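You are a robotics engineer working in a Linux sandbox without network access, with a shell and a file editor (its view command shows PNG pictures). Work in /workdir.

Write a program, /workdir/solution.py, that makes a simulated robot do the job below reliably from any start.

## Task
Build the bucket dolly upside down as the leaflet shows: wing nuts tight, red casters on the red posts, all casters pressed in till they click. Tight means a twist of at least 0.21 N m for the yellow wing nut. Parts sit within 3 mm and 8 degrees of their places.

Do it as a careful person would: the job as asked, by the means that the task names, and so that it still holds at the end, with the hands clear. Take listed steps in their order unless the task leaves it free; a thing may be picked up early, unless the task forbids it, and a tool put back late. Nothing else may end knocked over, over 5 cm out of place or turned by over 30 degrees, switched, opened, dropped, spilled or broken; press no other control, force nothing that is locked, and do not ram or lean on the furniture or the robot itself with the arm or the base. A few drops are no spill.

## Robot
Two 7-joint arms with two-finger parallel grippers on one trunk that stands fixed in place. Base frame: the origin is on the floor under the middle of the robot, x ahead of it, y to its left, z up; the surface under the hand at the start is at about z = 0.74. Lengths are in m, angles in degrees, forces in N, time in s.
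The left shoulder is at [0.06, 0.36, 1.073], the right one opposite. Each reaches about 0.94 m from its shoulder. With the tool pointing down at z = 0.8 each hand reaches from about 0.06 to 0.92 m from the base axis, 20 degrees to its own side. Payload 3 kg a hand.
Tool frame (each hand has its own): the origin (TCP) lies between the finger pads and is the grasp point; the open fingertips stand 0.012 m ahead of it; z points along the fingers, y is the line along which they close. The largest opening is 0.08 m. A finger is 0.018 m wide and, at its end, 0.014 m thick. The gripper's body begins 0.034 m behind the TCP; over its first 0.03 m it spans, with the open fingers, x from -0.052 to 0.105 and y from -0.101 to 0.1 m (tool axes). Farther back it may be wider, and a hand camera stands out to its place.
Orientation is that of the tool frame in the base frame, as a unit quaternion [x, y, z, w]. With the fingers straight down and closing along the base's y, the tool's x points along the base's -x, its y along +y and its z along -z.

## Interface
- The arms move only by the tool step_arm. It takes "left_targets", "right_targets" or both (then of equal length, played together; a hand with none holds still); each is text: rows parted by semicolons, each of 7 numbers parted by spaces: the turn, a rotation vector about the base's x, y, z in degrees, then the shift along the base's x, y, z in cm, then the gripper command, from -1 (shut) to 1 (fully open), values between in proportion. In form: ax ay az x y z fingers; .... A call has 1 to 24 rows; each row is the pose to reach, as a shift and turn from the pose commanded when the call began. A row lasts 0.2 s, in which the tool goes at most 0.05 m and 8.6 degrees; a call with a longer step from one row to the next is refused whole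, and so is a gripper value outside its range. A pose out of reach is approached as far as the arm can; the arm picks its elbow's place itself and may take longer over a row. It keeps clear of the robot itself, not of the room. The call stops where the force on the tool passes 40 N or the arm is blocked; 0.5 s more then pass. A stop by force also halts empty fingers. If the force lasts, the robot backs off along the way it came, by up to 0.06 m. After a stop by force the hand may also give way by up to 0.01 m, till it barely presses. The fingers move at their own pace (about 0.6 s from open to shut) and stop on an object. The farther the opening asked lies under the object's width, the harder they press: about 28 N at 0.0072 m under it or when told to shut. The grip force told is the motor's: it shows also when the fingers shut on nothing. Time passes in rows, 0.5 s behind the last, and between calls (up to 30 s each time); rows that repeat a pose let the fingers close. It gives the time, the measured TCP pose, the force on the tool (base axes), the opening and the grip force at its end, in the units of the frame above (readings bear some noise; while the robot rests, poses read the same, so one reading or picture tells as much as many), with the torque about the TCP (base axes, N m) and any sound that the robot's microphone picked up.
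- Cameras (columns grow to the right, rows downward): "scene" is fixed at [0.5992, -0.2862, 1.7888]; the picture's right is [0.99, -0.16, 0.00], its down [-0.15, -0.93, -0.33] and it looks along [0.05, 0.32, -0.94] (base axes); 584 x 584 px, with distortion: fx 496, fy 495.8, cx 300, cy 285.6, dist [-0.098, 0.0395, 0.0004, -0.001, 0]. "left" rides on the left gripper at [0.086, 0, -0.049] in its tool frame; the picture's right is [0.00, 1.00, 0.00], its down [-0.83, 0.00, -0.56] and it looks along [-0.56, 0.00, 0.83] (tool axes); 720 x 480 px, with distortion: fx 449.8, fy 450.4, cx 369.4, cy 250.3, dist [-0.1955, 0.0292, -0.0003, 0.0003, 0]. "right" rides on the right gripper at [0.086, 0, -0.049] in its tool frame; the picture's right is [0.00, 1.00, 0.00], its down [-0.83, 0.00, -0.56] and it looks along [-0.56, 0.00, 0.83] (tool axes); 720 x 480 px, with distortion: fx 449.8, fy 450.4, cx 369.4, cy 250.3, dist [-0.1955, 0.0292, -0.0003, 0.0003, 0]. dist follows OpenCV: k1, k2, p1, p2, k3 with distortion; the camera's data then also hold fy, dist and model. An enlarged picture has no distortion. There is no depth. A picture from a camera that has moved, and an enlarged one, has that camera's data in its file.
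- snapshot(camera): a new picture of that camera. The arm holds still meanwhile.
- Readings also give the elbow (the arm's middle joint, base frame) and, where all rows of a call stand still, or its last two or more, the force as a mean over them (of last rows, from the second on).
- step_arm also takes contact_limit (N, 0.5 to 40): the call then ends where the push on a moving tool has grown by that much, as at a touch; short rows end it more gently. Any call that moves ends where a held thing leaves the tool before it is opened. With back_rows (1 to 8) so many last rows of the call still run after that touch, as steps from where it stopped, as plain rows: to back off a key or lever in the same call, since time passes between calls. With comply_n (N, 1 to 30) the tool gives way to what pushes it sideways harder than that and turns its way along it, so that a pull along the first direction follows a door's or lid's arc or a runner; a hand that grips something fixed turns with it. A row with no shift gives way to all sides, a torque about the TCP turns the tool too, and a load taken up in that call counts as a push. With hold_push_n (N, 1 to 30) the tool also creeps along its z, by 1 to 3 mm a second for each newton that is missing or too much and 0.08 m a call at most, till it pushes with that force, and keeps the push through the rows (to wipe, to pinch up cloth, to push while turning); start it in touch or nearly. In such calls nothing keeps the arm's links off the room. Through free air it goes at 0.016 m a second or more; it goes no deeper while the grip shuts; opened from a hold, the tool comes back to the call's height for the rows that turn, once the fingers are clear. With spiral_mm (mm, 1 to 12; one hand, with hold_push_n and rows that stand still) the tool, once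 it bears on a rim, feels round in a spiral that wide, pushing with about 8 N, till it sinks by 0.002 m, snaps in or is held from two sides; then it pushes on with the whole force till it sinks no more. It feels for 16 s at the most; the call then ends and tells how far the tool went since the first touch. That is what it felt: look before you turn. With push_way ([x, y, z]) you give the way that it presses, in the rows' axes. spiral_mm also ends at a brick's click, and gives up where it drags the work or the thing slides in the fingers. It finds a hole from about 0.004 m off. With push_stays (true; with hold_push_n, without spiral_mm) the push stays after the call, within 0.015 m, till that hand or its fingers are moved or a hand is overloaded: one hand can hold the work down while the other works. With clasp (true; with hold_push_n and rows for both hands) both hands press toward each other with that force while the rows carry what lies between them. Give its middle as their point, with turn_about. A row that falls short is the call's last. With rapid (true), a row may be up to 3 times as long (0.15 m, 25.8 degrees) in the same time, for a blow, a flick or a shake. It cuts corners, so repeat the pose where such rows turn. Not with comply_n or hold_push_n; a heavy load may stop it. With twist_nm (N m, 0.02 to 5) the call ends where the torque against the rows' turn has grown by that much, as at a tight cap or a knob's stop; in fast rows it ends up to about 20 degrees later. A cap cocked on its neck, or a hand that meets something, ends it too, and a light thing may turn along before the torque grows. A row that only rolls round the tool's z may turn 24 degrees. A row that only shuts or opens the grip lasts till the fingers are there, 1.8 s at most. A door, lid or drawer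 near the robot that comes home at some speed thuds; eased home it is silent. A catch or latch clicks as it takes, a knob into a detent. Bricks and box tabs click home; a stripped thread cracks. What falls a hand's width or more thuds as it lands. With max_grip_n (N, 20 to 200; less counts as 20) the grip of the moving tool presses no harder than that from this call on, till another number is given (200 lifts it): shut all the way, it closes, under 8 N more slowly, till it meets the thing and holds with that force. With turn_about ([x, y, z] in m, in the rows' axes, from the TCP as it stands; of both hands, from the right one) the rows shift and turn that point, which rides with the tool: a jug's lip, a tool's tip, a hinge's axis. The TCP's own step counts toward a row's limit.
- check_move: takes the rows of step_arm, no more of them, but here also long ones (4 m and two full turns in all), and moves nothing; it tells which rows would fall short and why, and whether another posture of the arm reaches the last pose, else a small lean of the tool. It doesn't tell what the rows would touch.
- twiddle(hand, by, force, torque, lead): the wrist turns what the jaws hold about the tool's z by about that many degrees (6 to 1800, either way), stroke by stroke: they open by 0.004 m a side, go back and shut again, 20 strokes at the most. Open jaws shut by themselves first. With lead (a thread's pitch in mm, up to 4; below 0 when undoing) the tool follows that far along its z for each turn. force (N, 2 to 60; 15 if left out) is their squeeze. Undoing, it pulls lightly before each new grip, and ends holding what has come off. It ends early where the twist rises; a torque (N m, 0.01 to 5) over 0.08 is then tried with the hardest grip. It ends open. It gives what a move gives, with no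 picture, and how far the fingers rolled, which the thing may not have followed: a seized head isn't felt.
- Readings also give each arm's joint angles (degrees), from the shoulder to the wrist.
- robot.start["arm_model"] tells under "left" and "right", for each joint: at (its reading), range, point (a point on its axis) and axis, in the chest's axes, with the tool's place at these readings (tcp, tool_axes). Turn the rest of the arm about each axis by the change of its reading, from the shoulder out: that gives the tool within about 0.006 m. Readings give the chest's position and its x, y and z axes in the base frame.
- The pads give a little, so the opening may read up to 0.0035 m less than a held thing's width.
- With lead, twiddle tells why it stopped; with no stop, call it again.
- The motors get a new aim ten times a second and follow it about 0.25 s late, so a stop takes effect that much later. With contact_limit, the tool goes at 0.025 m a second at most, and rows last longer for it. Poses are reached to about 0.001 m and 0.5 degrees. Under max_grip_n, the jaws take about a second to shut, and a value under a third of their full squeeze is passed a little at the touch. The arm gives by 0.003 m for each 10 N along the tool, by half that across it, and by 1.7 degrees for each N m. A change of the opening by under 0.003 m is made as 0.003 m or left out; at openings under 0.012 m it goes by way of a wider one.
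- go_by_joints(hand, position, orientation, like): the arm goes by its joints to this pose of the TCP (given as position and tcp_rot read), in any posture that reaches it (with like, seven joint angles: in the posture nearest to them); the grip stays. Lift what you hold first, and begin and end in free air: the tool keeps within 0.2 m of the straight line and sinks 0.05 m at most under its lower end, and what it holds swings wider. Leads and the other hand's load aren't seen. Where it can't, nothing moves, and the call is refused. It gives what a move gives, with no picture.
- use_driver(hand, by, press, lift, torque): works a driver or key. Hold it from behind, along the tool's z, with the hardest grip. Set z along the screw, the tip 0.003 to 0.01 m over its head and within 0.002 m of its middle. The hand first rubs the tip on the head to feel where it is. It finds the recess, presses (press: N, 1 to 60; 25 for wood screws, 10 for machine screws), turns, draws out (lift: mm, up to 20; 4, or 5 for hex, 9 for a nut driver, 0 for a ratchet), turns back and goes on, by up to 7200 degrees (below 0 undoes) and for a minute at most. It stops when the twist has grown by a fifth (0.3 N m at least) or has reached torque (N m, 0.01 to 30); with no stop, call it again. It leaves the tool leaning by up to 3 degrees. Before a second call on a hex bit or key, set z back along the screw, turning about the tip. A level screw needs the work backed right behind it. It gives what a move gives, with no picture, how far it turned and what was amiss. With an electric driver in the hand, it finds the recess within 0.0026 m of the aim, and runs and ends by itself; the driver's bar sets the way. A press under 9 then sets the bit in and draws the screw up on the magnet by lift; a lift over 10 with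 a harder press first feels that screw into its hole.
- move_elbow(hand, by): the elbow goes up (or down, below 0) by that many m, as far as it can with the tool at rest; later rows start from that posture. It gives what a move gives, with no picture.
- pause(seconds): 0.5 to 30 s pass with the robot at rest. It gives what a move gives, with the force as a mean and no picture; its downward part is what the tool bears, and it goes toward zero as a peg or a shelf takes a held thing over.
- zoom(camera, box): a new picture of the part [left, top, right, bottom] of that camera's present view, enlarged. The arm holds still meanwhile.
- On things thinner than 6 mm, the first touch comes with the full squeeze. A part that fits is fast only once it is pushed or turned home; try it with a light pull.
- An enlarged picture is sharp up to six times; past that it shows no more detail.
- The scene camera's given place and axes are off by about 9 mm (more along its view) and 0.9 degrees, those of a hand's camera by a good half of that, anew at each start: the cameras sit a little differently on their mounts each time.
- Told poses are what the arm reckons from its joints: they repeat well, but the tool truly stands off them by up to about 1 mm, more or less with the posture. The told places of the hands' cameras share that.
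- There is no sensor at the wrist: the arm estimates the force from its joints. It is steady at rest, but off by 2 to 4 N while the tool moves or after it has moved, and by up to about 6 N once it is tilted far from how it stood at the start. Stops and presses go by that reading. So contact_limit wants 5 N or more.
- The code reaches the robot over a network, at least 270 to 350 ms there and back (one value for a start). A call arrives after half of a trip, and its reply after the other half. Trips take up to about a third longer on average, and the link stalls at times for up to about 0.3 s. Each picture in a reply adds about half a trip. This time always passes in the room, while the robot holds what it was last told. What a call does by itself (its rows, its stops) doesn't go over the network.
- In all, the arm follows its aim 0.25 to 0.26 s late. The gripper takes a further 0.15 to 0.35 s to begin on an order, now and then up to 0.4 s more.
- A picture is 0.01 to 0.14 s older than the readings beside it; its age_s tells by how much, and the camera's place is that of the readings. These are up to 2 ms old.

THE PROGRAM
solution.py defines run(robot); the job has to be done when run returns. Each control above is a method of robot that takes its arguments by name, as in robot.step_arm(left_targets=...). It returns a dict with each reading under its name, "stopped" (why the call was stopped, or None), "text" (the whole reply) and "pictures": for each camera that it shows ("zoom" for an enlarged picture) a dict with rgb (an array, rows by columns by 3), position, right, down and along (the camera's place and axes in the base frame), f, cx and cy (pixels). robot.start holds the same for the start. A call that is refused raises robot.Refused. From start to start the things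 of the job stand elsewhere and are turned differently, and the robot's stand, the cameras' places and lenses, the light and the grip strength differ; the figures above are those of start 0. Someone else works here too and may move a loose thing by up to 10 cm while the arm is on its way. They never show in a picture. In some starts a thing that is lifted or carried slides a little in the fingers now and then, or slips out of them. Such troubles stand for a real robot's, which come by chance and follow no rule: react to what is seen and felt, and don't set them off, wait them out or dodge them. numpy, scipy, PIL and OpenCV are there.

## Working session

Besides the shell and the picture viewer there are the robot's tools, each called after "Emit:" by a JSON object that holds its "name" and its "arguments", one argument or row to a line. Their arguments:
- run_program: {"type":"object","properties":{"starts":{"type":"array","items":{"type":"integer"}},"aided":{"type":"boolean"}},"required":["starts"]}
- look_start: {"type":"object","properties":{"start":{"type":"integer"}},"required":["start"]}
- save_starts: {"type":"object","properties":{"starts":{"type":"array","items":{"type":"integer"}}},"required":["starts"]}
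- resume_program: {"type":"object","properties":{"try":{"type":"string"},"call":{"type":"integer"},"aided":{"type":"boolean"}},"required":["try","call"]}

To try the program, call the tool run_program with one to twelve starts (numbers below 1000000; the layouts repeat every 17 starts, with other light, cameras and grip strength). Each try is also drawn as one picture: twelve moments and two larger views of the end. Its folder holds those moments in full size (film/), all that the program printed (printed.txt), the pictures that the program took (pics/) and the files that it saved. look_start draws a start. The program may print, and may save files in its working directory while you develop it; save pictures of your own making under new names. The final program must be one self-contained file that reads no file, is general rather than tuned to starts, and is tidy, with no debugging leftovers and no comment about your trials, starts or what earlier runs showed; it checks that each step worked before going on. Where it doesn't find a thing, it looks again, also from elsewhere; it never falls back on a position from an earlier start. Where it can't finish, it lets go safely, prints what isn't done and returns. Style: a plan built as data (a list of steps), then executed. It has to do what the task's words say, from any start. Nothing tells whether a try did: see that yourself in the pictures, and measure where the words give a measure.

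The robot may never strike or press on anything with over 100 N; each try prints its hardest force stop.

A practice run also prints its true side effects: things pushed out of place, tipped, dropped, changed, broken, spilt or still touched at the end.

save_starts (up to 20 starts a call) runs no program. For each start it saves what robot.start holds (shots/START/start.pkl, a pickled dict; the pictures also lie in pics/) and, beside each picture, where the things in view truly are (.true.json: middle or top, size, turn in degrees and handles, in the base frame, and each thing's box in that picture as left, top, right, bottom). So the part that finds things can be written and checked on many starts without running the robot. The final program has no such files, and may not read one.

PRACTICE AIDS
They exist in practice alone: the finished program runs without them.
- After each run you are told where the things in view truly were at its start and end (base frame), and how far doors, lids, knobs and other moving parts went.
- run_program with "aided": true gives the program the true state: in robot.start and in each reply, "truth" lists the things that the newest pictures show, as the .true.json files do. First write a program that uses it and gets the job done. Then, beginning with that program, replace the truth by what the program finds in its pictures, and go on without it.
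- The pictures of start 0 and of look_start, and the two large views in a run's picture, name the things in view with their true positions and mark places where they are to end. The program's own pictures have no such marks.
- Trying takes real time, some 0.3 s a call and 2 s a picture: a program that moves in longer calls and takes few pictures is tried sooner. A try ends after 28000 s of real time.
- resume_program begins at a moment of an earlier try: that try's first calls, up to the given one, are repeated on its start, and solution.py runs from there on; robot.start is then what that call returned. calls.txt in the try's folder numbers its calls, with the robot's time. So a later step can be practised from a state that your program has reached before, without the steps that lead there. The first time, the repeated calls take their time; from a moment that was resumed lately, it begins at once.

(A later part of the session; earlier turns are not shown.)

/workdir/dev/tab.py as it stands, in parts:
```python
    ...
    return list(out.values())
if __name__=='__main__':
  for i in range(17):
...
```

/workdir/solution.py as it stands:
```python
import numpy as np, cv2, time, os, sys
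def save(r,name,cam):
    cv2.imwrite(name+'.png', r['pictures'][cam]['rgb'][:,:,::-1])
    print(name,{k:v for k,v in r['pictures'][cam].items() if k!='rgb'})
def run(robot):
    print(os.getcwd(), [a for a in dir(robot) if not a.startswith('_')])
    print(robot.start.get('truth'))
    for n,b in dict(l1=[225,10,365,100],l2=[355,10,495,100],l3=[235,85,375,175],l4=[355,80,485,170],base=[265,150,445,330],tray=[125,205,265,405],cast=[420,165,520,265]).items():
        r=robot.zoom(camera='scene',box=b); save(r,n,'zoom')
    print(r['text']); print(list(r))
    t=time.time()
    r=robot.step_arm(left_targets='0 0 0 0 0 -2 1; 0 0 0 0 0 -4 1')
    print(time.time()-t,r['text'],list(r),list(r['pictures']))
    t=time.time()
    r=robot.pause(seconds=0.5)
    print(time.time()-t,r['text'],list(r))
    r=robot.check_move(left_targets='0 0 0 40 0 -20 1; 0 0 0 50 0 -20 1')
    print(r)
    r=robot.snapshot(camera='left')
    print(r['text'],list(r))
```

View /workdir/dev/v.png

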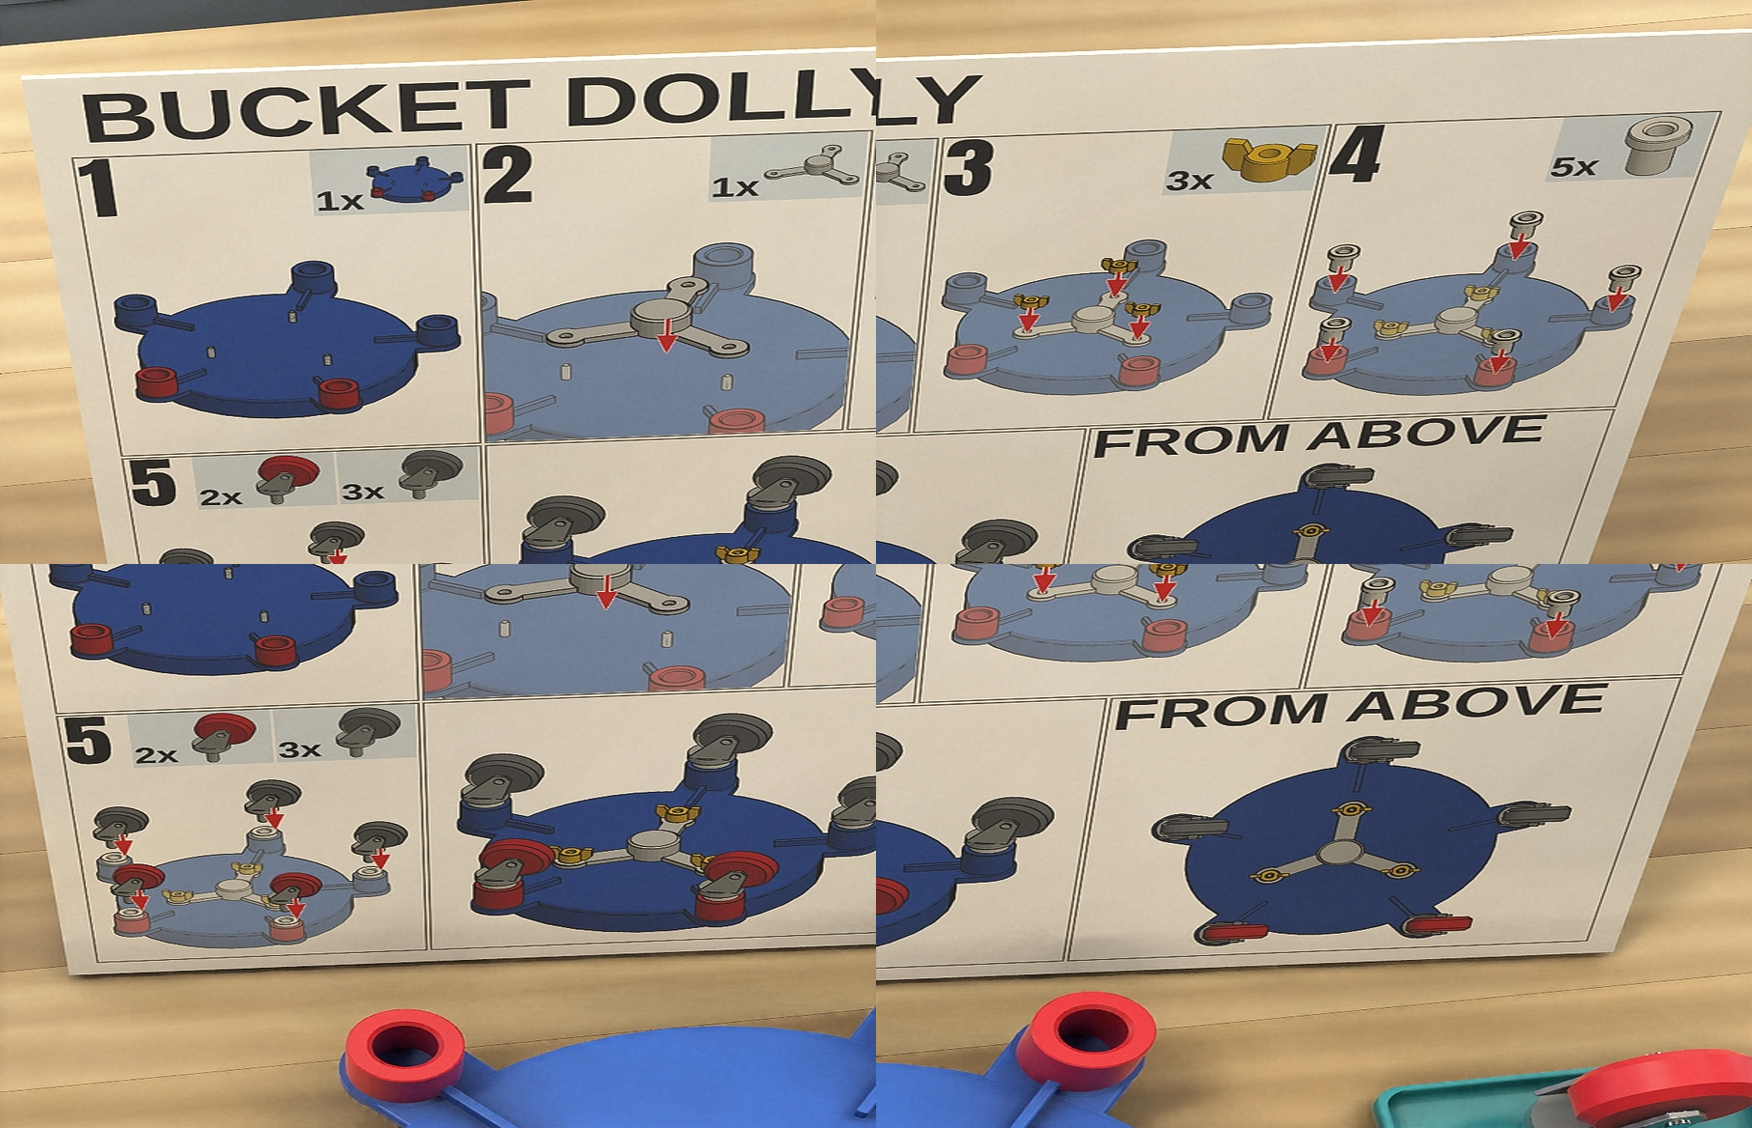

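View /workdir/dev/v2.png

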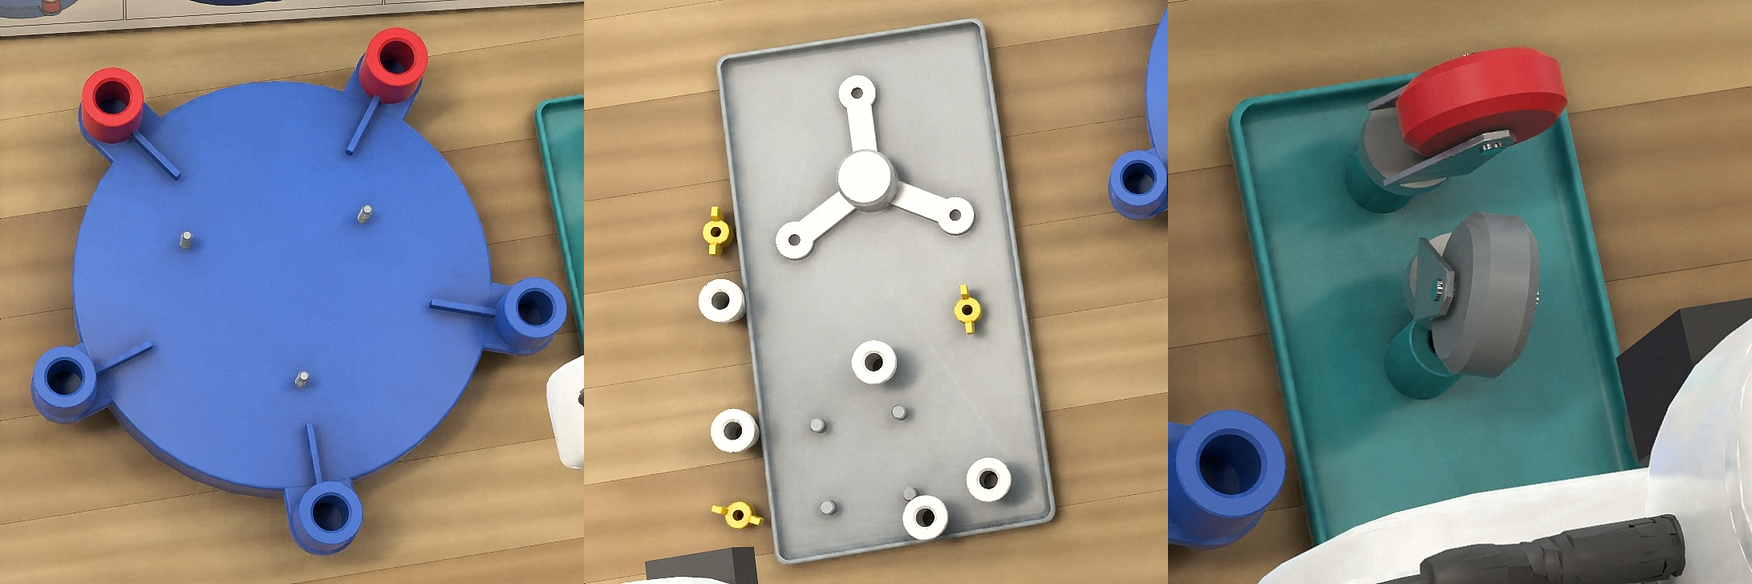

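```bash
cd /workdir; cat > dev/mini.py <<'E'
import numpy as np, cv2, time, pickle
from scipy.spatial.transform import Rotation as Rot
def tool(yaw=0,pitch=0,roll=0):
    # yaw 0: camera on robot side. pitch>0: fingers point outward (+x at yaw 0)
    R0=np.diag([-1.,1,-1])
    return Rot.from_euler('z',yaw,degrees=True).as_matrix()@Rot.from_euler('y',-pitch,degrees=True).as_matrix()@Rot.from_euler('x',roll,degrees=True).as_matrix()@R0
CP=np.array([.086,0,-.049]); CA=np.array([-.5623,0,.8269])
class Bot:
    def __init__(s,robot):
        s.r=robot; s.last=dict(robot.start); s.g={h:(1.0 if s.last[h+'_width']>.07 else -1.0) for h in('left','right')}; s.n=0
    def call(s,name,**k):
        t=time.time(); r=getattr(s.r,name)(**k); s.last.update(r); s.rep=r; s.dt=time.time()-t; return r
    def pose(s,h):
        return np.array(s.last[h+'_position']),Rot.from_quat(s.last[h+'_tcp_rot']).as_matrix()
    def show(s,h,tag=''):
        r=s.rep; L=s.last
        extra=[l for l in r['text'].split('\n') if not l.startswith(('left_','right_','chest','time_s','left joints','right joints'))]
        print(f"{tag} t={L['time_s']} real={s.dt:.1f} p={L[h+'_position']} F={L[h+'_ft_force']} T={L[h+'_ft_torque']} w={L[h+'_width']} g={L[h+'_gripper_force']} q={L[h+'_joint angles']} stop={r['stopped']} {extra}",flush=True)
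    def move(s,h,p,R=None,g=None,step=.045,tag='',**k):
        p0,R0=s.pose(h); R=R0 if R is None else R
        if g is not None: s.g[h]=g
        rv=Rot.from_matrix(R@R0.T).as_rotvec(degrees=True); d=np.array(p)-p0
        n=int(max(1,np.ceil(np.linalg.norm(d)/step),np.ceil(np.linalg.norm(rv)/8.3)))
        done=0
        while done<n:
            m=min(24,n-done)
            rows=';'.join(' '.join(f'{v:.4f}' for v in [*(rv*i/n),*(d*100*i/n),s.g[h]]) for i in range(1,m+1))
            r=s.call('step_arm',**{h+'_targets':rows},**k); done+=m
            if r['stopped']: break
        s.show(h,tag or 'move'); return r
    def grip(s,h,g,**k):
        s.g[h]=g; r=s.call('step_arm',**{h+'_targets':f'0 0 0 0 0 0 {g}'},**k); s.show(h,'grip'); return r
    def aim(s,h,tgt,dist,yaw,pitch):
        R=tool(yaw,pitch); cam=np.array(tgt)-dist*(R@CA); return s.move(h,cam-R@CP,R)
    def keep(s,r,cam,name,h):
        p=dict(r['pictures'][cam]); p['pose']=s.pose(h) if h!='scene' else None; p['truth']=r.get('truth'); p['hand']=h
        cv2.imwrite(name+'.png',p.pop('rgb')[:,:,::-1]); pickle.dump(p,open(name+'.pkl','wb'))
        print('pic',name,'real',round(s.dt,1),flush=True)
    def snap(s,h,name):
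        s.keep(s.call('snapshot',camera=h),h,name,h)
    def zoom(s,h,name,tgt=None,half=90):
        u,v=369,250
        if tgt is not None:
            c=s.r.start['pictures'][h]
            if h=='scene':
                q=np.array([c['right'],c['down'],c['along']])@(np.array(tgt)-c['position'])
            else:
                p,R=s.pose(h); q=np.array([[0,1,0],[-.8269,0,-.5623],CA])@(R.T@(np.array(tgt)-p)-CP)
            x=q[:2]/q[2]; r2=x@x; x=x*(1+c['dist'][0]*r2+c['dist'][1]*r2*r2); u,v=x*c['f']+[c['cx'],c['cy']]
        hv=half*2/3 if h!='scene' else half
        s.keep(s.call('zoom',camera=h,box=[int(u-half),int(v-hv),int(u+half),int(v+hv)]),'zoom',name,h)
    def things(s,name):
        return [t for t in s.last['truth'] if name in t['name']]
E
cat > dev/e1.py <<'E'
def run(robot):
    b=Bot(robot); t0=time.time()
    B=np.array(b.things('dolly')[0]['centre']); B[2]=.79
    b.move('left',[.45,.45,1.05])
    for i,(yaw,pitch,d) in enumerate([(0,0,.3),(20,-25,.36),(70,0,.3),(-50,0,.3),(20,30,.33),(110,-10,.3)]):
        b.aim('right',B,d,yaw,pitch); b.snap('right',f'b{i}')
        b.zoom('right',f'bz{i}',None,260)
    print('total',time.time()-t0,b.last['time_s'])
E
cat dev/mini.py dev/e1.py > solution.py
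```

```text
(no output)
```

Emit:
{"name": "run_program", "arguments": {
  "starts": [0,1,3,11],
  "aided": true
}}

```text
start 0: the program ran to its end; ended at 24 s after 19 calls; force stops 0; side effects: none; picture: runs/003_start0/film.png
truly, at the start (base frame, m): dolly base middle [0.737, -0.006, 0.773], turned 3.0 degrees; three-armed brace middle [0.81, 0.27, 0.755], turned -90.0 degrees; white caster socket middle [0.847, 0.375, 0.756], turned -90.0 degrees; white caster socket middle [0.69, 0.387, 0.756], turned 63.0 degrees; white caster socket middle [0.6, 0.22, 0.76], turned -90.0 degrees; white caster socket middle [0.617, 0.269, 0.76], turned 17.0 degrees; white caster socket middle [0.556, 0.254, 0.756], turned 74.0 degrees; yellow wing nut middle [0.575, 0.385, 0.749], turned -83.0 degrees; yellow wing nut middle [0.743, 0.384, 0.749], turned 135.0 degrees; yellow wing nut middle [0.705, 0.22, 0.753], turned 0.0 degrees; grey caster middle [0.602, -0.248, 0.791], turned -90.0 degrees; red caster middle [0.806, -0.344, 0.756], turned 5.0 degrees; grey caster middle [0.726, -0.271, 0.759], turned 46.0 degrees; grey caster middle [0.834, -0.248, 0.76], turned 0.0 degrees; red caster middle [0.917, -0.274, 0.756], turned -45.0 degrees; grey socket tray middle [0.73, 0.27, 0.748], turned -90.0 degrees
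truly, at the end (base frame, m): dolly base middle [0.737, -0.006, 0.773], turned 3.0 degrees; three-armed brace middle [0.81, 0.27, 0.755], turned -90.0 degrees; white caster socket middle [0.847, 0.375, 0.756], turned -90.0 degrees; white caster socket middle [0.69, 0.387, 0.756], turned 63.0 degrees; white caster socket middle [0.6, 0.22, 0.76], turned -90.0 degrees; white caster socket middle [0.617, 0.269, 0.76], turned 17.0 degrees; white caster socket middle [0.556, 0.254, 0.756], turned 74.0 degrees; yellow wing nut middle [0.575, 0.385, 0.749], turned -83.0 degrees; yellow wing nut middle [0.743, 0.384, 0.749], turned 135.0 degrees; yellow wing nut middle [0.705, 0.22, 0.753], turned 0.0 degrees; grey caster middle [0.602, -0.248, 0.791], turned -90.0 degrees; red caster middle [0.806, -0.344, 0.756], turned 5.0 degrees; grey caster middle [0.726, -0.271, 0.759], turned 46.0 degrees; grey caster middle [0.834, -0.248, 0.76], turned 0.0 degrees; red caster middle [0.917, -0.274, 0.756], turned -45.0 degrees; teal caster tray middle [0.73, -0.245, 0.757], turned -90.0 degrees
move t=1.7 real=2.6 p=[0.4495, 0.4501, 1.0495] F=[0.3, -0.7, 0.1] T=[-0.13, -0.18, 0.2] w=0.0799 g=0.1 q=[-3.0, -25.0, -9.7, 147.3, -4.6, 57.2, -9.4] stop=None []
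move t=3.4 real=2.3 p=[0.6541, -0.0059, 0.9895] F=[-0.7, -0.3, 0.9] T=[0.02, -0.21, 0.23] w=0.0799 g=0.1 q=[24.2, 29.8, 8.1, 89.0, -4.7, 61.8, 33.5] stop=None []
pic b0 real 2.8
pic bz0 real 3.8
move t=6.2 real=3.2 p=[0.7012, -0.0062, 1.0318] F=[0.9, 0.9, 1.3] T=[-0.19, -0.05, 0.2] w=0.0799 g=0.1 q=[24.8, 57.5, 9.1, 33.2, -4.3, 103.1, 19.1] stop=None ['right hand out of reach, approached as far as the arm can: row 3 (row 3: the arm is stretched; short by 0.021 m and 6.0 degrees)']
pic b1 real 5.1
pic bz1 real 2.9
move t=9.8 real=3.8 p=[0.7083, -0.0832, 0.9896] F=[0.1, 1.7, 1.1] T=[-0.34, -0.01, 0.1] w=0.0799 g=0.1 q=[9.5, 33.3, 17.5, 84.5, -10.5, 64.0, -41.3] stop=None []
pic b2 real 3.2
pic bz2 real 3.2
move t=14.8 real=5.0 p=[0.6836, 0.0569, 0.9882] F=[0.6, 0.5, 0.1] T=[-0.41, -0.08, 0.07] w=0.0799 g=0.1 q=[34.1, 42.2, -0.6, 68.3, 0.6, 69.6, 83.7] stop=None []
pic b3 real 6.1
pic bz3 real 2.8
move t=18.7 real=3.9 p=[0.5509, -0.0732, 0.9343] F=[1.0, 0.0, -1.6] T=[-0.19, 0.07, 0.09] w=0.0799 g=0.0 q=[34.8, 10.4, -10.2, 138.6, -44.5, 1.1, 49.5] stop=None []
pic b4 real 3.3
pic bz4 real 2.5
move t=23.1 real=4.7 p=[0.7531, -0.0509, 1.0] F=[0.6, 0.1, 0.3] T=[-0.18, -0.07, 0.07] w=0.0799 g=0.0 q=[13.5, 47.5, 22.4, 60.2, -27.1, 77.8, -74.0] stop=None []
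pic b5 real 3.1
pic bz5 real 3.1
total 67.74333047866821 23.1

start 1: the program ran to its end; ended at 24 s after 19 calls; force stops 0; side effects: none; picture: runs/003_start1/film.png
truly, at the start (base frame, m): dolly base middle [0.686, -0.046, 0.773], turned -91.0 degrees; three-armed brace middle [0.824, 0.211, 0.755], turned -92.0 degrees; white caster socket middle [0.757, 0.339, 0.756], turned 113.0 degrees; white caster socket middle [0.6, 0.268, 0.76], turned -158.0 degrees; white caster socket middle [0.613, 0.168, 0.76], turned -92.0 degrees; white caster socket middle [0.562, 0.336, 0.756], turned -92.0 degrees; white caster socket middle [0.622, 0.338, 0.756], turned 16.0 degrees; yellow wing nut middle [0.726, 0.287, 0.753], turned 0.0 degrees; yellow wing nut middle [0.735, 0.242, 0.753], turned -167.0 degrees; yellow wing nut middle [0.718, 0.164, 0.753], turned -2.0 degrees; grey caster middle [0.603, -0.295, 0.791], turned -93.0 degrees; red caster middle [0.708, -0.38, 0.756], turned -144.0 degrees; grey caster middle [0.731, -0.302, 0.791], turned -93.0 degrees; grey caster middle [0.795, -0.306, 0.791], turned -93.0 degrees; red caster middle [0.859, -0.31, 0.791], turned -93.0 degrees; grey socket tray middle [0.744, 0.214, 0.748], turned -92.0 degrees
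truly, at the end (base frame, m): dolly base middle [0.686, -0.046, 0.773], turned -91.0 degrees; three-armed brace middle [0.824, 0.211, 0.755], turned -92.0 degrees; white caster socket middle [0.757, 0.339, 0.756], turned 113.0 degrees; white caster socket middle [0.6, 0.268, 0.76], turned -158.0 degrees; white caster socket middle [0.613, 0.168, 0.76], turned -92.0 degrees; white caster socket middle [0.562, 0.336, 0.756], turned -92.0 degrees; white caster socket middle [0.622, 0.338, 0.756], turned 16.0 degrees; yellow wing nut middle [0.726, 0.287, 0.753], turned 0.0 degrees; yellow wing nut middle [0.735, 0.242, 0.753], turned -167.0 degrees; yellow wing nut middle [0.718, 0.164, 0.753], turned -2.0 degrees; grey caster middle [0.603, -0.295, 0.791], turned -93.0 degrees; red caster middle [0.708, -0.38, 0.756], turned -144.0 degrees; grey caster middle [0.731, -0.302, 0.791], turned -93.0 degrees; grey caster middle [0.795, -0.306, 0.791], turned -93.0 degrees; red caster middle [0.859, -0.31, 0.791], turned -93.0 degrees; teal caster tray middle [0.731, -0.299, 0.757], turned -93.0 degrees
move t=2.5 real=3.3 p=[0.4506, 0.4494, 1.0501] F=[-0.8, -1.6, 0.4] T=[0.19, 0.04, 0.03] w=0.0799 g=0.0 q=[-4.6, -24.6, -7.9, 147.0, -3.9, 57.4, -9.8] stop=None []
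move t=4.3 real=2.5 p=[0.6036, -0.0454, 0.9889] F=[2.1, 1.4, 0.1] T=[-0.33, 0.16, -0.18] w=0.0799 g=0.1 q=[21.5, 18.7, 9.4, 106.2, -3.7, 55.6, 32.4] stop=None []
pic b0 real 2.7
pic bz0 real 3.2
move t=7.1 real=4.6 p=[0.6756, -0.0463, 1.0558] F=[3.4, 1.9, 1.3] T=[-0.3, 0.03, -0.03] w=0.0799 g=0.0 q=[22.0, 53.1, 10.3, 37.2, -4.3, 111.7, 11.1] stop=None ['right hand out of reach, approached as far as the arm can: row 4 (row 4: the arm is stretched; short by 0.013 m and 4.0 degrees)']
pic b1 real 3.7
pic bz1 real 2.8
move t=10.3 real=3.7 p=[0.658, -0.124, 0.9895] F=[0.6, 0.4, 0.0] T=[-0.25, -0.08, -0.06] w=0.0799 g=0.1 q=[5.8, 21.6, 17.5, 102.8, -7.9, 56.7, -43.3] stop=None []
pic b2 real 4.7
pic bz2 real 3.1
move t=15.1 real=5.9 p=[0.6328, 0.0173, 0.9884] F=[1.2, 1.8, 1.8] T=[-0.19, 0.08, -0.06] w=0.0799 g=0.0 q=[30.8, 28.4, 3.0, 90.9, -1.5, 60.7, 84.5] stop=None []
pic b3 real 4.3
pic bz3 real 3.6
move t=18.9 real=4.1 p=[0.5001, -0.1141, 0.9351] F=[0.9, 0.8, -0.3] T=[-0.15, 0.03, -0.07] w=0.0799 g=0.1 q=[26.4, 2.4, -6.2, 147.7, -61.9, -0.4, 61.8] stop=None []
pic b4 real 3.1
pic bz4 real 2.4
move t=23.2 real=4.6 p=[0.7018, -0.0887, 0.9996] F=[-0.2, 2.0, -0.5] T=[-0.29, 0.1, -0.04] w=0.0799 g=0.0 q=[14.3, 31.2, 13.9, 85.7, -18.6, 66.2, -75.6] stop=None []
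pic b5 real 3.1
pic bz5 real 2.6
total 67.94684195518494 23.2

start 3: the program ran to its end; ended at 27 s after 19 calls; force stops 0; side effects: none; picture: runs/003_start3/film.png
truly, at the start (base frame, m): dolly base middle [0.71, -0.149, 0.773], turned 177.0 degrees; three-armed brace middle [0.81, 0.12, 0.755], turned -90.0 degrees; white caster socket middle [0.661, 0.234, 0.756], turned -171.0 degrees; white caster socket middle [0.715, 0.114, 0.76], turned 139.0 degrees; white caster socket middle [0.6, 0.07, 0.76], turned -90.0 degrees; white caster socket middle [0.65, 0.17, 0.76], turned -90.0 degrees; white caster socket middle [0.642, 0.087, 0.76], turned -104.0 degrees; yellow wing nut middle [0.584, 0.132, 0.753], turned 67.0 degrees; yellow wing nut middle [0.727, 0.237, 0.749], turned -40.0 degrees; yellow wing nut middle [0.705, 0.07, 0.753], turned 0.0 degrees; grey caster middle [0.602, -0.398, 0.791], turned -90.0 degrees; red caster middle [0.811, -0.497, 0.756], turned 116.0 degrees; grey caster middle [0.729, -0.426, 0.76], turned -114.0 degrees; grey caster middle [0.794, -0.398, 0.791], turned -90.0 degrees; red caster middle [0.858, -0.398, 0.791], turned -90.0 degrees; grey socket tray middle [0.73, 0.12, 0.748], turned -90.0 degrees
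truly, at the end (base frame, m): dolly base middle [0.71, -0.149, 0.773], turned 177.0 degrees; three-armed brace middle [0.81, 0.12, 0.755], turned -90.0 degrees; white caster socket middle [0.661, 0.234, 0.756], turned -171.0 degrees; white caster socket middle [0.715, 0.114, 0.76], turned 139.0 degrees; white caster socket middle [0.6, 0.07, 0.76], turned -90.0 degrees; white caster socket middle [0.65, 0.17, 0.76], turned -90.0 degrees; white caster socket middle [0.642, 0.087, 0.76], turned -104.0 degrees; yellow wing nut middle [0.584, 0.132, 0.753], turned 67.0 degrees; yellow wing nut middle [0.727, 0.237, 0.749], turned -40.0 degrees; yellow wing nut middle [0.705, 0.07, 0.753], turned 0.0 degrees; grey caster middle [0.602, -0.398, 0.791], turned -90.0 degrees; red caster middle [0.811, -0.497, 0.756], turned 116.0 degrees; grey caster middle [0.729, -0.426, 0.76], turned -114.0 degrees; grey caster middle [0.794, -0.398, 0.791], turned -90.0 degrees; red caster middle [0.858, -0.398, 0.791], turned -90.0 degrees; teal caster tray middle [0.73, -0.395, 0.757], turned -90.0 degrees
move t=2.3 real=3.5 p=[0.4499, 0.4501, 1.0494] F=[0.7, -1.1, -0.2] T=[0.06, 0.06, 0.21] w=0.0799 g=0.1 q=[0.7, -25.1, -13.2, 147.1, -6.3, 57.6, -8.1] stop=None []
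move t=4.4 real=2.7 p=[0.6273, -0.1483, 0.989] F=[-0.2, -0.9, 1.2] T=[0.09, -0.03, 0.07] w=0.0799 g=0.0 q=[11.4, 14.9, 9.6, 111.7, -3.2, 53.6, 22.8] stop=None []
pic b0 real 3.0
pic bz0 real 3.1
move t=7.5 real=5.0 p=[0.7071, -0.1498, 1.0627] F=[0.7, -1.0, -0.9] T=[0.21, 0.28, 0.11] w=0.0799 g=0.1 q=[14.6, 53.8, 9.6, 34.9, -7.4, 115.9, 0.7] stop=None ['right hand out of reach, approached as far as the arm can: row 4 (row 4: the arm is stretched; short by 0.004 m and 1.0 degrees)']
pic b1 real 3.9
pic bz1 real 3.2
move t=10.9 real=4.0 p=[0.6809, -0.2262, 0.9892] F=[1.2, 0.9, -1.2] T=[-0.07, 0.3, 0.05] w=0.0799 g=0.1 q=[-3.9, 20.4, 17.7, 104.6, -7.2, 56.2, -53.3] stop=None []
pic b2 real 5.0
pic bz2 real 3.0
move t=15.7 real=5.3 p=[0.6576, -0.0865, 0.9883] F=[0.1, -2.0, -0.5] T=[0.4, 0.17, 0.1] w=0.0799 g=0.1 q=[20.7, 23.4, 4.5, 98.8, -2.1, 58.1, 75.9] stop=None []
pic b3 real 4.4
pic bz3 real 3.7
move t=21.1 real=6.0 p=[0.5236, -0.2161, 0.934] F=[0.0, 0.6, 1.5] T=[0.06, -0.03, 0.13] w=0.0799 g=0.1 q=[-79.4, 27.4, 85.1, 147.1, -90.5, 16.1, 63.5] stop=None []
pic b4 real 3.4
pic bz4 real 2.1
move t=25.4 real=4.5 p=[0.7261, -0.1938, 1.0005] F=[-1.4, 0.2, 2.0] T=[0.19, -0.1, 0.18] w=0.0799 g=0.1 q=[-33.0, 53.2, 72.2, 86.8, -60.6, 82.2, -64.5] stop=None []
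pic b5 real 2.9
pic bz5 real 3.0
total 72.0356023311615 25.4

start 11: the program ran to its end; ended at 25 s after 19 calls; force stops 0; side effects: none; picture: runs/003_start11/film.png
truly, at the start (base frame, m): dolly base middle [0.661, -0.097, 0.773], turned -179.0 degrees; three-armed brace middle [0.81, 0.17, 0.755], turned -90.0 degrees; white caster socket middle [0.87, 0.286, 0.756], turned 50.0 degrees; white caster socket middle [0.651, 0.219, 0.76], turned -151.0 degrees; white caster socket middle [0.6, 0.12, 0.76], turned -90.0 degrees; white caster socket middle [0.751, 0.274, 0.756], turned 1.0 degrees; white caster socket middle [0.561, 0.209, 0.756], turned -89.0 degrees; yellow wing nut middle [0.7, 0.28, 0.749], turned 107.0 degrees; yellow wing nut middle [0.581, 0.285, 0.749], turned 26.0 degrees; yellow wing nut middle [0.705, 0.12, 0.753], turned 0.0 degrees; grey caster middle [0.595, -0.354, 0.791], turned -88.0 degrees; red caster middle [0.675, -0.325, 0.76], turned -174.0 degrees; grey caster middle [0.746, -0.436, 0.756], turned -147.0 degrees; grey caster middle [0.822, -0.374, 0.759], turned 70.0 degrees; red caster middle [0.893, -0.399, 0.756], turned 118.0 degrees; teal caster tray middle [0.723, -0.347, 0.757], turned -88.0 degrees
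truly, at the end (base frame, m): dolly base middle [0.661, -0.097, 0.773], turned -179.0 degrees; three-armed brace middle [0.81, 0.17, 0.755], turned -90.0 degrees; white caster socket middle [0.87, 0.286, 0.756], turned 50.0 degrees; white caster socket middle [0.651, 0.219, 0.76], turned -151.0 degrees; white caster socket middle [0.6, 0.12, 0.76], turned -90.0 degrees; white caster socket middle [0.751, 0.274, 0.756], turned 1.0 degrees; white caster socket middle [0.561, 0.209, 0.756], turned -89.0 degrees; yellow wing nut middle [0.7, 0.28, 0.749], turned 107.0 degrees; yellow wing nut middle [0.581, 0.285, 0.749], turned 26.0 degrees; yellow wing nut middle [0.705, 0.12, 0.753], turned 0.0 degrees; grey caster middle [0.595, -0.354, 0.791], turned -88.0 degrees; red caster middle [0.675, -0.325, 0.76], turned -174.0 degrees; grey caster middle [0.746, -0.436, 0.756], turned -147.0 degrees; grey caster middle [0.822, -0.374, 0.759], turned 70.0 degrees; red caster middle [0.893, -0.399, 0.756], turned 118.0 degrees; teal caster tray middle [0.723, -0.347, 0.757], turned -88.0 degrees
move t=2.5 real=3.7 p=[0.4499, 0.4493, 1.0497] F=[1.2, 0.5, 1.3] T=[0.09, 0.12, -0.1] w=0.08 g=0.2 q=[-3.6, -24.7, -8.9, 147.1, -4.5, 57.4, -9.3] stop=None []
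move t=3.9 real=2.1 p=[0.5781, -0.0971, 0.9888] F=[0.0, -0.5, -0.8] T=[-0.15, -0.34, 0.09] w=0.08 g=0.0 q=[17.5, 10.9, 9.8, 117.3, -2.5, 52.1, 28.8] stop=None []
pic b0 real 2.8
pic bz0 real 2.8
move t=6.7 real=3.6 p=[0.6604, -0.0962, 1.0654] F=[-1.0, 0.2, 0.2] T=[-0.07, -0.23, 0.3] w=0.08 g=0.0 q=[17.3, 41.9, 10.5, 55.4, -4.4, 107.9, 5.9] stop=None []
pic b1 real 4.4
pic bz1 real 3.3
move t=9.9 real=3.8 p=[0.6332, -0.1753, 0.9883] F=[0.7, 2.3, 0.5] T=[-0.27, 0.18, -0.04] w=0.08 g=0.0 q=[2.5, 14.7, 16.2, 112.5, -5.3, 53.5, -48.8] stop=None []
pic b2 real 3.0
pic bz2 real 3.1
move t=14.8 real=6.9 p=[0.6077, -0.0336, 0.9892] F=[0.0, 1.0, 0.4] T=[-0.14, 0.22, -0.01] w=0.08 g=0.0 q=[25.3, 19.9, 6.1, 104.2, -2.7, 55.9, 83.0] stop=None []
pic b3 real 6.2
pic bz3 real 2.6
move t=18.9 real=4.5 p=[0.4746, -0.1655, 0.9345] F=[0.9, 2.1, 1.2] T=[-0.25, 0.24, -0.05] w=0.08 g=0.2 q=[7.6, -2.8, 5.4, 154.0, -72.5, -3.9, 66.2] stop=None []
pic b4 real 3.0
pic bz4 real 2.4
move t=23.7 real=5.4 p=[0.6773, -0.1405, 0.9996] F=[0.9, 0.0, -0.6] T=[-0.18, 0.06, 0.08] w=0.08 g=0.1 q=[39.1, 23.7, -19.6, 98.8, -3.2, 59.1, -87.5] stop=None []
pic b5 real 3.0
pic bz5 real 2.8
total 69.42578411102295 23.7
```

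```bash
cd /workdir; ls runs; tail -qn1 runs/*/printed.txt | cut -c1-200; cut -c1-260 runs/*_start1/printed.txt
```

```text
002_start13
003_start0
003_start1
003_start11
003_start3
taken ['stopped', 'text', 'taken', 'truth', 'pictures']
total 67.74333047866821 23.1
total 67.94684195518494 23.2
total 69.42578411102295 23.7
total 72.0356023311615 25.4
move t=2.5 real=3.3 p=[0.4506, 0.4494, 1.0501] F=[-0.8, -1.6, 0.4] T=[0.19, 0.04, 0.03] w=0.0799 g=0.0 q=[-4.6, -24.6, -7.9, 147.0, -3.9, 57.4, -9.8] stop=None []
move t=4.3 real=2.5 p=[0.6036, -0.0454, 0.9889] F=[2.1, 1.4, 0.1] T=[-0.33, 0.16, -0.18] w=0.0799 g=0.1 q=[21.5, 18.7, 9.4, 106.2, -3.7, 55.6, 32.4] stop=None []
pic b0 real 2.7
pic bz0 real 3.2
move t=7.1 real=4.6 p=[0.6756, -0.0463, 1.0558] F=[3.4, 1.9, 1.3] T=[-0.3, 0.03, -0.03] w=0.0799 g=0.0 q=[22.0, 53.1, 10.3, 37.2, -4.3, 111.7, 11.1] stop=None ['right hand out of reach, approached as far as the arm can: row 4 (row 4: the arm is stretched; shor
pic b1 real 3.7
pic bz1 real 2.8
move t=10.3 real=3.7 p=[0.658, -0.124, 0.9895] F=[0.6, 0.4, 0.0] T=[-0.25, -0.08, -0.06] w=0.0799 g=0.1 q=[5.8, 21.6, 17.5, 102.8, -7.9, 56.7, -43.3] stop=None []
pic b2 real 4.7
pic bz2 real 3.1
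move t=15.1 real=5.9 p=[0.6328, 0.0173, 0.9884] F=[1.2, 1.8, 1.8] T=[-0.19, 0.08, -0.06] w=0.0799 g=0.0 q=[30.8, 28.4, 3.0, 90.9, -1.5, 60.7, 84.5] stop=None []
pic b3 real 4.3
pic bz3 real 3.6
move t=18.9 real=4.1 p=[0.5001, -0.1141, 0.9351] F=[0.9, 0.8, -0.3] T=[-0.15, 0.03, -0.07] w=0.0799 g=0.1 q=[26.4, 2.4, -6.2, 147.7, -61.9, -0.4, 61.8] stop=None []
pic b4 real 3.1
pic bz4 real 2.4
move t=23.2 real=4.6 p=[0.7018, -0.0887, 0.9996] F=[-0.2, 2.0, -0.5] T=[-0.29, 0.1, -0.04] w=0.0799 g=0.0 q=[14.3, 31.2, 13.9, 85.7, -18.6, 66.2, -75.6] stop=None []
pic b5 real 3.1
pic bz5 real 2.6
total 67.94684195518494 23.2
```

```bash
cd /workdir; cat > dev/mont.py <<'E'
import sys,cv2,numpy as np
def mont(ims,cols=3,scale=1.0,out='/workdir/dev/v.png'):
    ims=[cv2.resize(i,None,fx=scale,fy=scale,interpolation=cv2.INTER_AREA if scale<1 else cv2.INTER_CUBIC) for i in ims]
    h=max(i.shape[0] for i in ims); w=max(i.shape[1] for i in ims)
    ims=[cv2.copyMakeBorder(i,0,h-i.shape[0],0,w-i.shape[1],cv2.BORDER_CONSTANT) for i in ims]
    cols=min(cols,len(ims))
    while len(ims)%cols: ims.append(ims[0]*0)
    cv2.imwrite(out,np.vstack([np.hstack(ims[i:i+cols]) for i in range(0,len(ims),cols)]))
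if __name__=='__main__':
    ims=[]
    for f in sys.argv[3:]:
        im=cv2.imread(f); cv2.putText(im,f.split('/')[-1][:-4],(4,20),0,.7,(0,255,255),2); ims.append(im)
    mont(ims,int(sys.argv[1]),float(sys.argv[2]))
E
python3 dev/mont.py 3 0.8 runs/003_start1/b{0,3,4}.png runs/003_start1/bz{0,3,4}.png
```

```text
(no output)
```

View /workdir/dev/v.png

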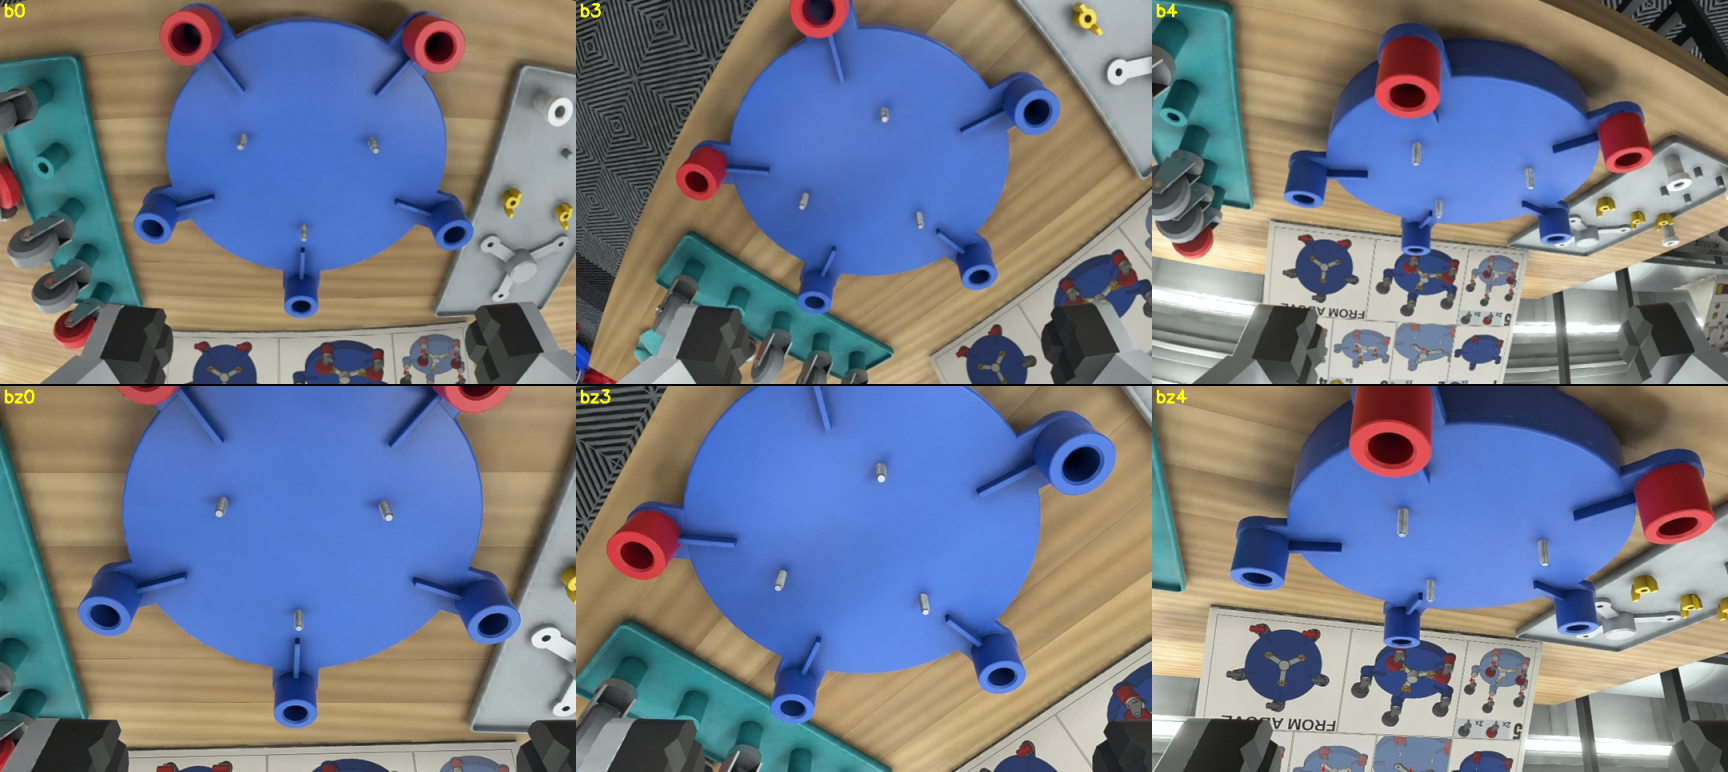

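View /workdir/runs/003_start1/film.png

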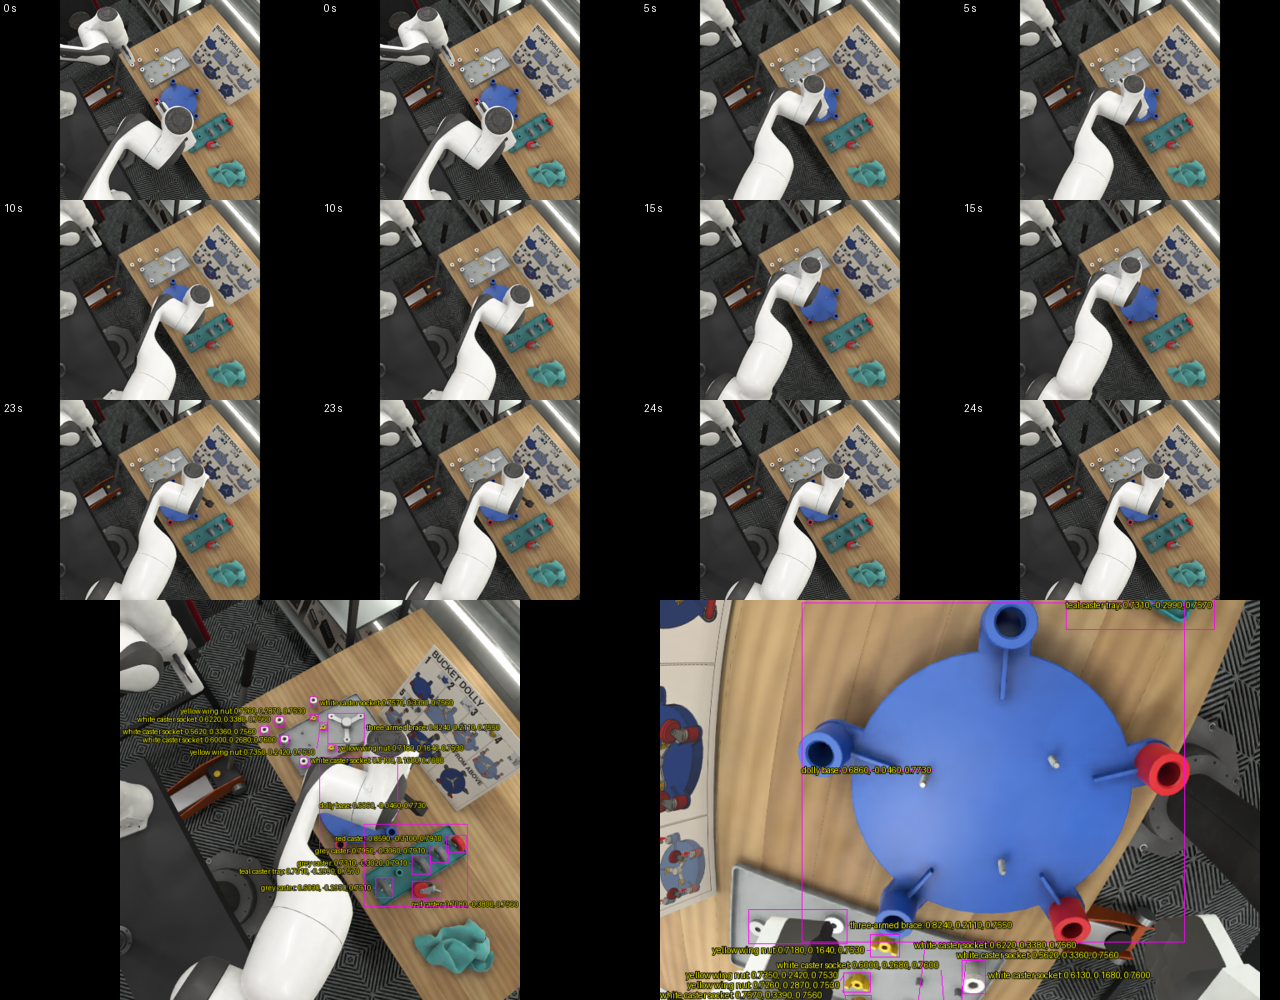

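```bash
cd /workdir; sed -i 's/^        print(f"{tag} t=\(.*\),flush=True)$/        log(f"{tag} t=\1)/; s/^        print(.pic.,name,.real.,round(s.dt,1),flush=True)/        log("pic "+name)/' dev/mini.py; cat >> dev/mini.py <<'E'
def log(*a):
    open('log.txt','a').write(' '.join(str(x) for x in a)+'\n')
E
cat > dev/e2.py <<'E'
def run(robot):
    b=Bot(robot)
    B=np.array(b.things('dolly')[0]['centre']); B[2]=.79
    b.move('left',[.45,.45,1.05])
    for i,(yaw,pitch,d) in enumerate([(0,-10,.3),(70,0,.3),(-60,0,.3),(20,25,.33),(125,-5,.3)]):
        b.aim('right',B,d,yaw,pitch); b.snap('right',f'rb{i}')
    C=[.806,-.344,.756]
    for i,(yaw,pitch,d) in enumerate([(90,0,.2),(0,-20,.22),(0,20,.2),(-70,0,.2)]):
        b.aim('right',C,d,yaw,pitch); b.zoom('right',f'rc{i}',C,190)
    b.move('right',[.6,-.35,1.0])
    C=[.602,-.248,.80]
    for i,(yaw,pitch,d) in enumerate([(0,35,.2),(0,-30,.22),(70,0,.2),(90,30,.2)]):
        b.aim('right',C,d,yaw,pitch); b.zoom('right',f'rs{i}',C,160)
    b.move('right',[.45,-.45,1.05],tool())
    for i,(yaw,pitch,d) in enumerate([(0,0,.3),(-70,0,.3),(-20,25,.33),(-120,0,.3)]):
        b.aim('left',B,d,yaw,pitch); b.snap('left',f'lb{i}')
    C=[.81,.27,.755]
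    for i,(yaw,pitch,d) in enumerate([(-70,0,.2),(0,-20,.22),(0,25,.22)]):
        b.aim('left',C,d,yaw,pitch); b.zoom('left',f'lr{i}',C,230)
    C=[.743,.384,.75]
    for i,(yaw,pitch,d) in enumerate([(45,25,.17),(0,-30,.19),(-45,20,.17)]):
        b.aim('left',C,d,yaw,pitch); b.zoom('left',f'ln{i}',C,70)
    C=[.556,.254,.756]
    for i,(yaw,pitch,d) in enumerate([(0,-30,.19),(0,30,.17)]):
        b.aim('left',C,d,yaw,pitch); b.zoom('left',f'ls{i}',C,90)
    b.move('left',[.6,.25,.95],tool())
    b.snap('left','lf0'); b.grip('left',-1); b.snap('left','lf1'); b.zoom('left','lf2',[.6,.25,.95],100)
E
cat dev/mini.py dev/e2.py > solution.py
```

```text
(no output)
```

Emit:
{"name": "run_program", "arguments": {
  "starts": [0],
  "aided": true
}}

```text
start 0: the program crashed; ended at 101 s after 58 calls; force stops 0; side effects: none; picture: runs/004_start0/film.png
truly, at the start (base frame, m): dolly base middle [0.737, -0.006, 0.773], turned 3.0 degrees; three-armed brace middle [0.81, 0.27, 0.755], turned -90.0 degrees; white caster socket middle [0.847, 0.375, 0.756], turned -90.0 degrees; white caster socket middle [0.69, 0.387, 0.756], turned 63.0 degrees; white caster socket middle [0.6, 0.22, 0.76], turned -90.0 degrees; white caster socket middle [0.617, 0.269, 0.76], turned 17.0 degrees; white caster socket middle [0.556, 0.254, 0.756], turned 74.0 degrees; yellow wing nut middle [0.575, 0.385, 0.749], turned -83.0 degrees; yellow wing nut middle [0.743, 0.384, 0.749], turned 135.0 degrees; yellow wing nut middle [0.705, 0.22, 0.753], turned 0.0 degrees; grey caster middle [0.602, -0.248, 0.791], turned -90.0 degrees; red caster middle [0.806, -0.344, 0.756], turned 5.0 degrees; grey caster middle [0.726, -0.271, 0.759], turned 46.0 degrees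; grey caster middle [0.834, -0.248, 0.76], turned 0.0 degrees; red caster middle [0.917, -0.274, 0.756], turned -45.0 degrees; grey socket tray middle [0.73, 0.27, 0.748], turned -90.0 degrees
truly, at the end (base frame, m): dolly base middle [0.737, -0.006, 0.773], turned 3.0 degrees; three-armed brace middle [0.81, 0.27, 0.755], turned -90.0 degrees; white caster socket middle [0.847, 0.375, 0.756], turned -90.0 degrees; white caster socket middle [0.69, 0.387, 0.756], turned 63.0 degrees; white caster socket middle [0.6, 0.22, 0.76], turned -90.0 degrees; white caster socket middle [0.617, 0.269, 0.76], turned 17.0 degrees; white caster socket middle [0.556, 0.254, 0.756], turned 74.0 degrees; yellow wing nut middle [0.575, 0.385, 0.749], turned -83.0 degrees; yellow wing nut middle [0.743, 0.384, 0.749], turned 135.0 degrees; yellow wing nut middle [0.705, 0.22, 0.753], turned 0.0 degrees; grey caster middle [0.602, -0.248, 0.791], turned -90.0 degrees; red caster middle [0.806, -0.344, 0.756], turned 5.0 degrees; grey caster middle [0.726, -0.271, 0.759], turned 46.0 degrees; grey caster middle [0.834, -0.248, 0.76], turned 0.0 degrees; red caster middle [0.917, -0.274, 0.756], turned -45.0 degrees; grey socket tray middle [0.73, 0.27, 0.748], turned -90.0 degrees
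Traceback (most recent call last):
  File "solution.py", line 82, in run
    b.snap('left','lf0'); b.grip('left',-1); b.snap('left','lf1'); b.zoom('left','lf2',[.6,.25,.95],100)
                                                                   ~~~~~~^^^^^^^^^^^^^^^^^^^^^^^^^^^^^^^
  File "solution.py", line 51, in zoom
    s.keep(s.call('zoom',camera=h,box=[int(u-half),int(v-hv),int(u+half),int(v+hv)]),'zoom',name,h)
           ~~~~~~^^^^^^^^^^^^^^^^^^^^^^^^^^^^^^^^^^^^^^^^^^^^^^^^^^^^^^^^^^^^^^^^^^^
  File "solution.py", line 12, in call
    t=time.time(); r=getattr(s.r,name)(**k); s.last.update(r); s.rep=r; s.dt=time.time()-t; return r
                     ~~~~~~~~~~~~~~~~~^^^^^
Refused: 528 is not a number from 0 to 480
```

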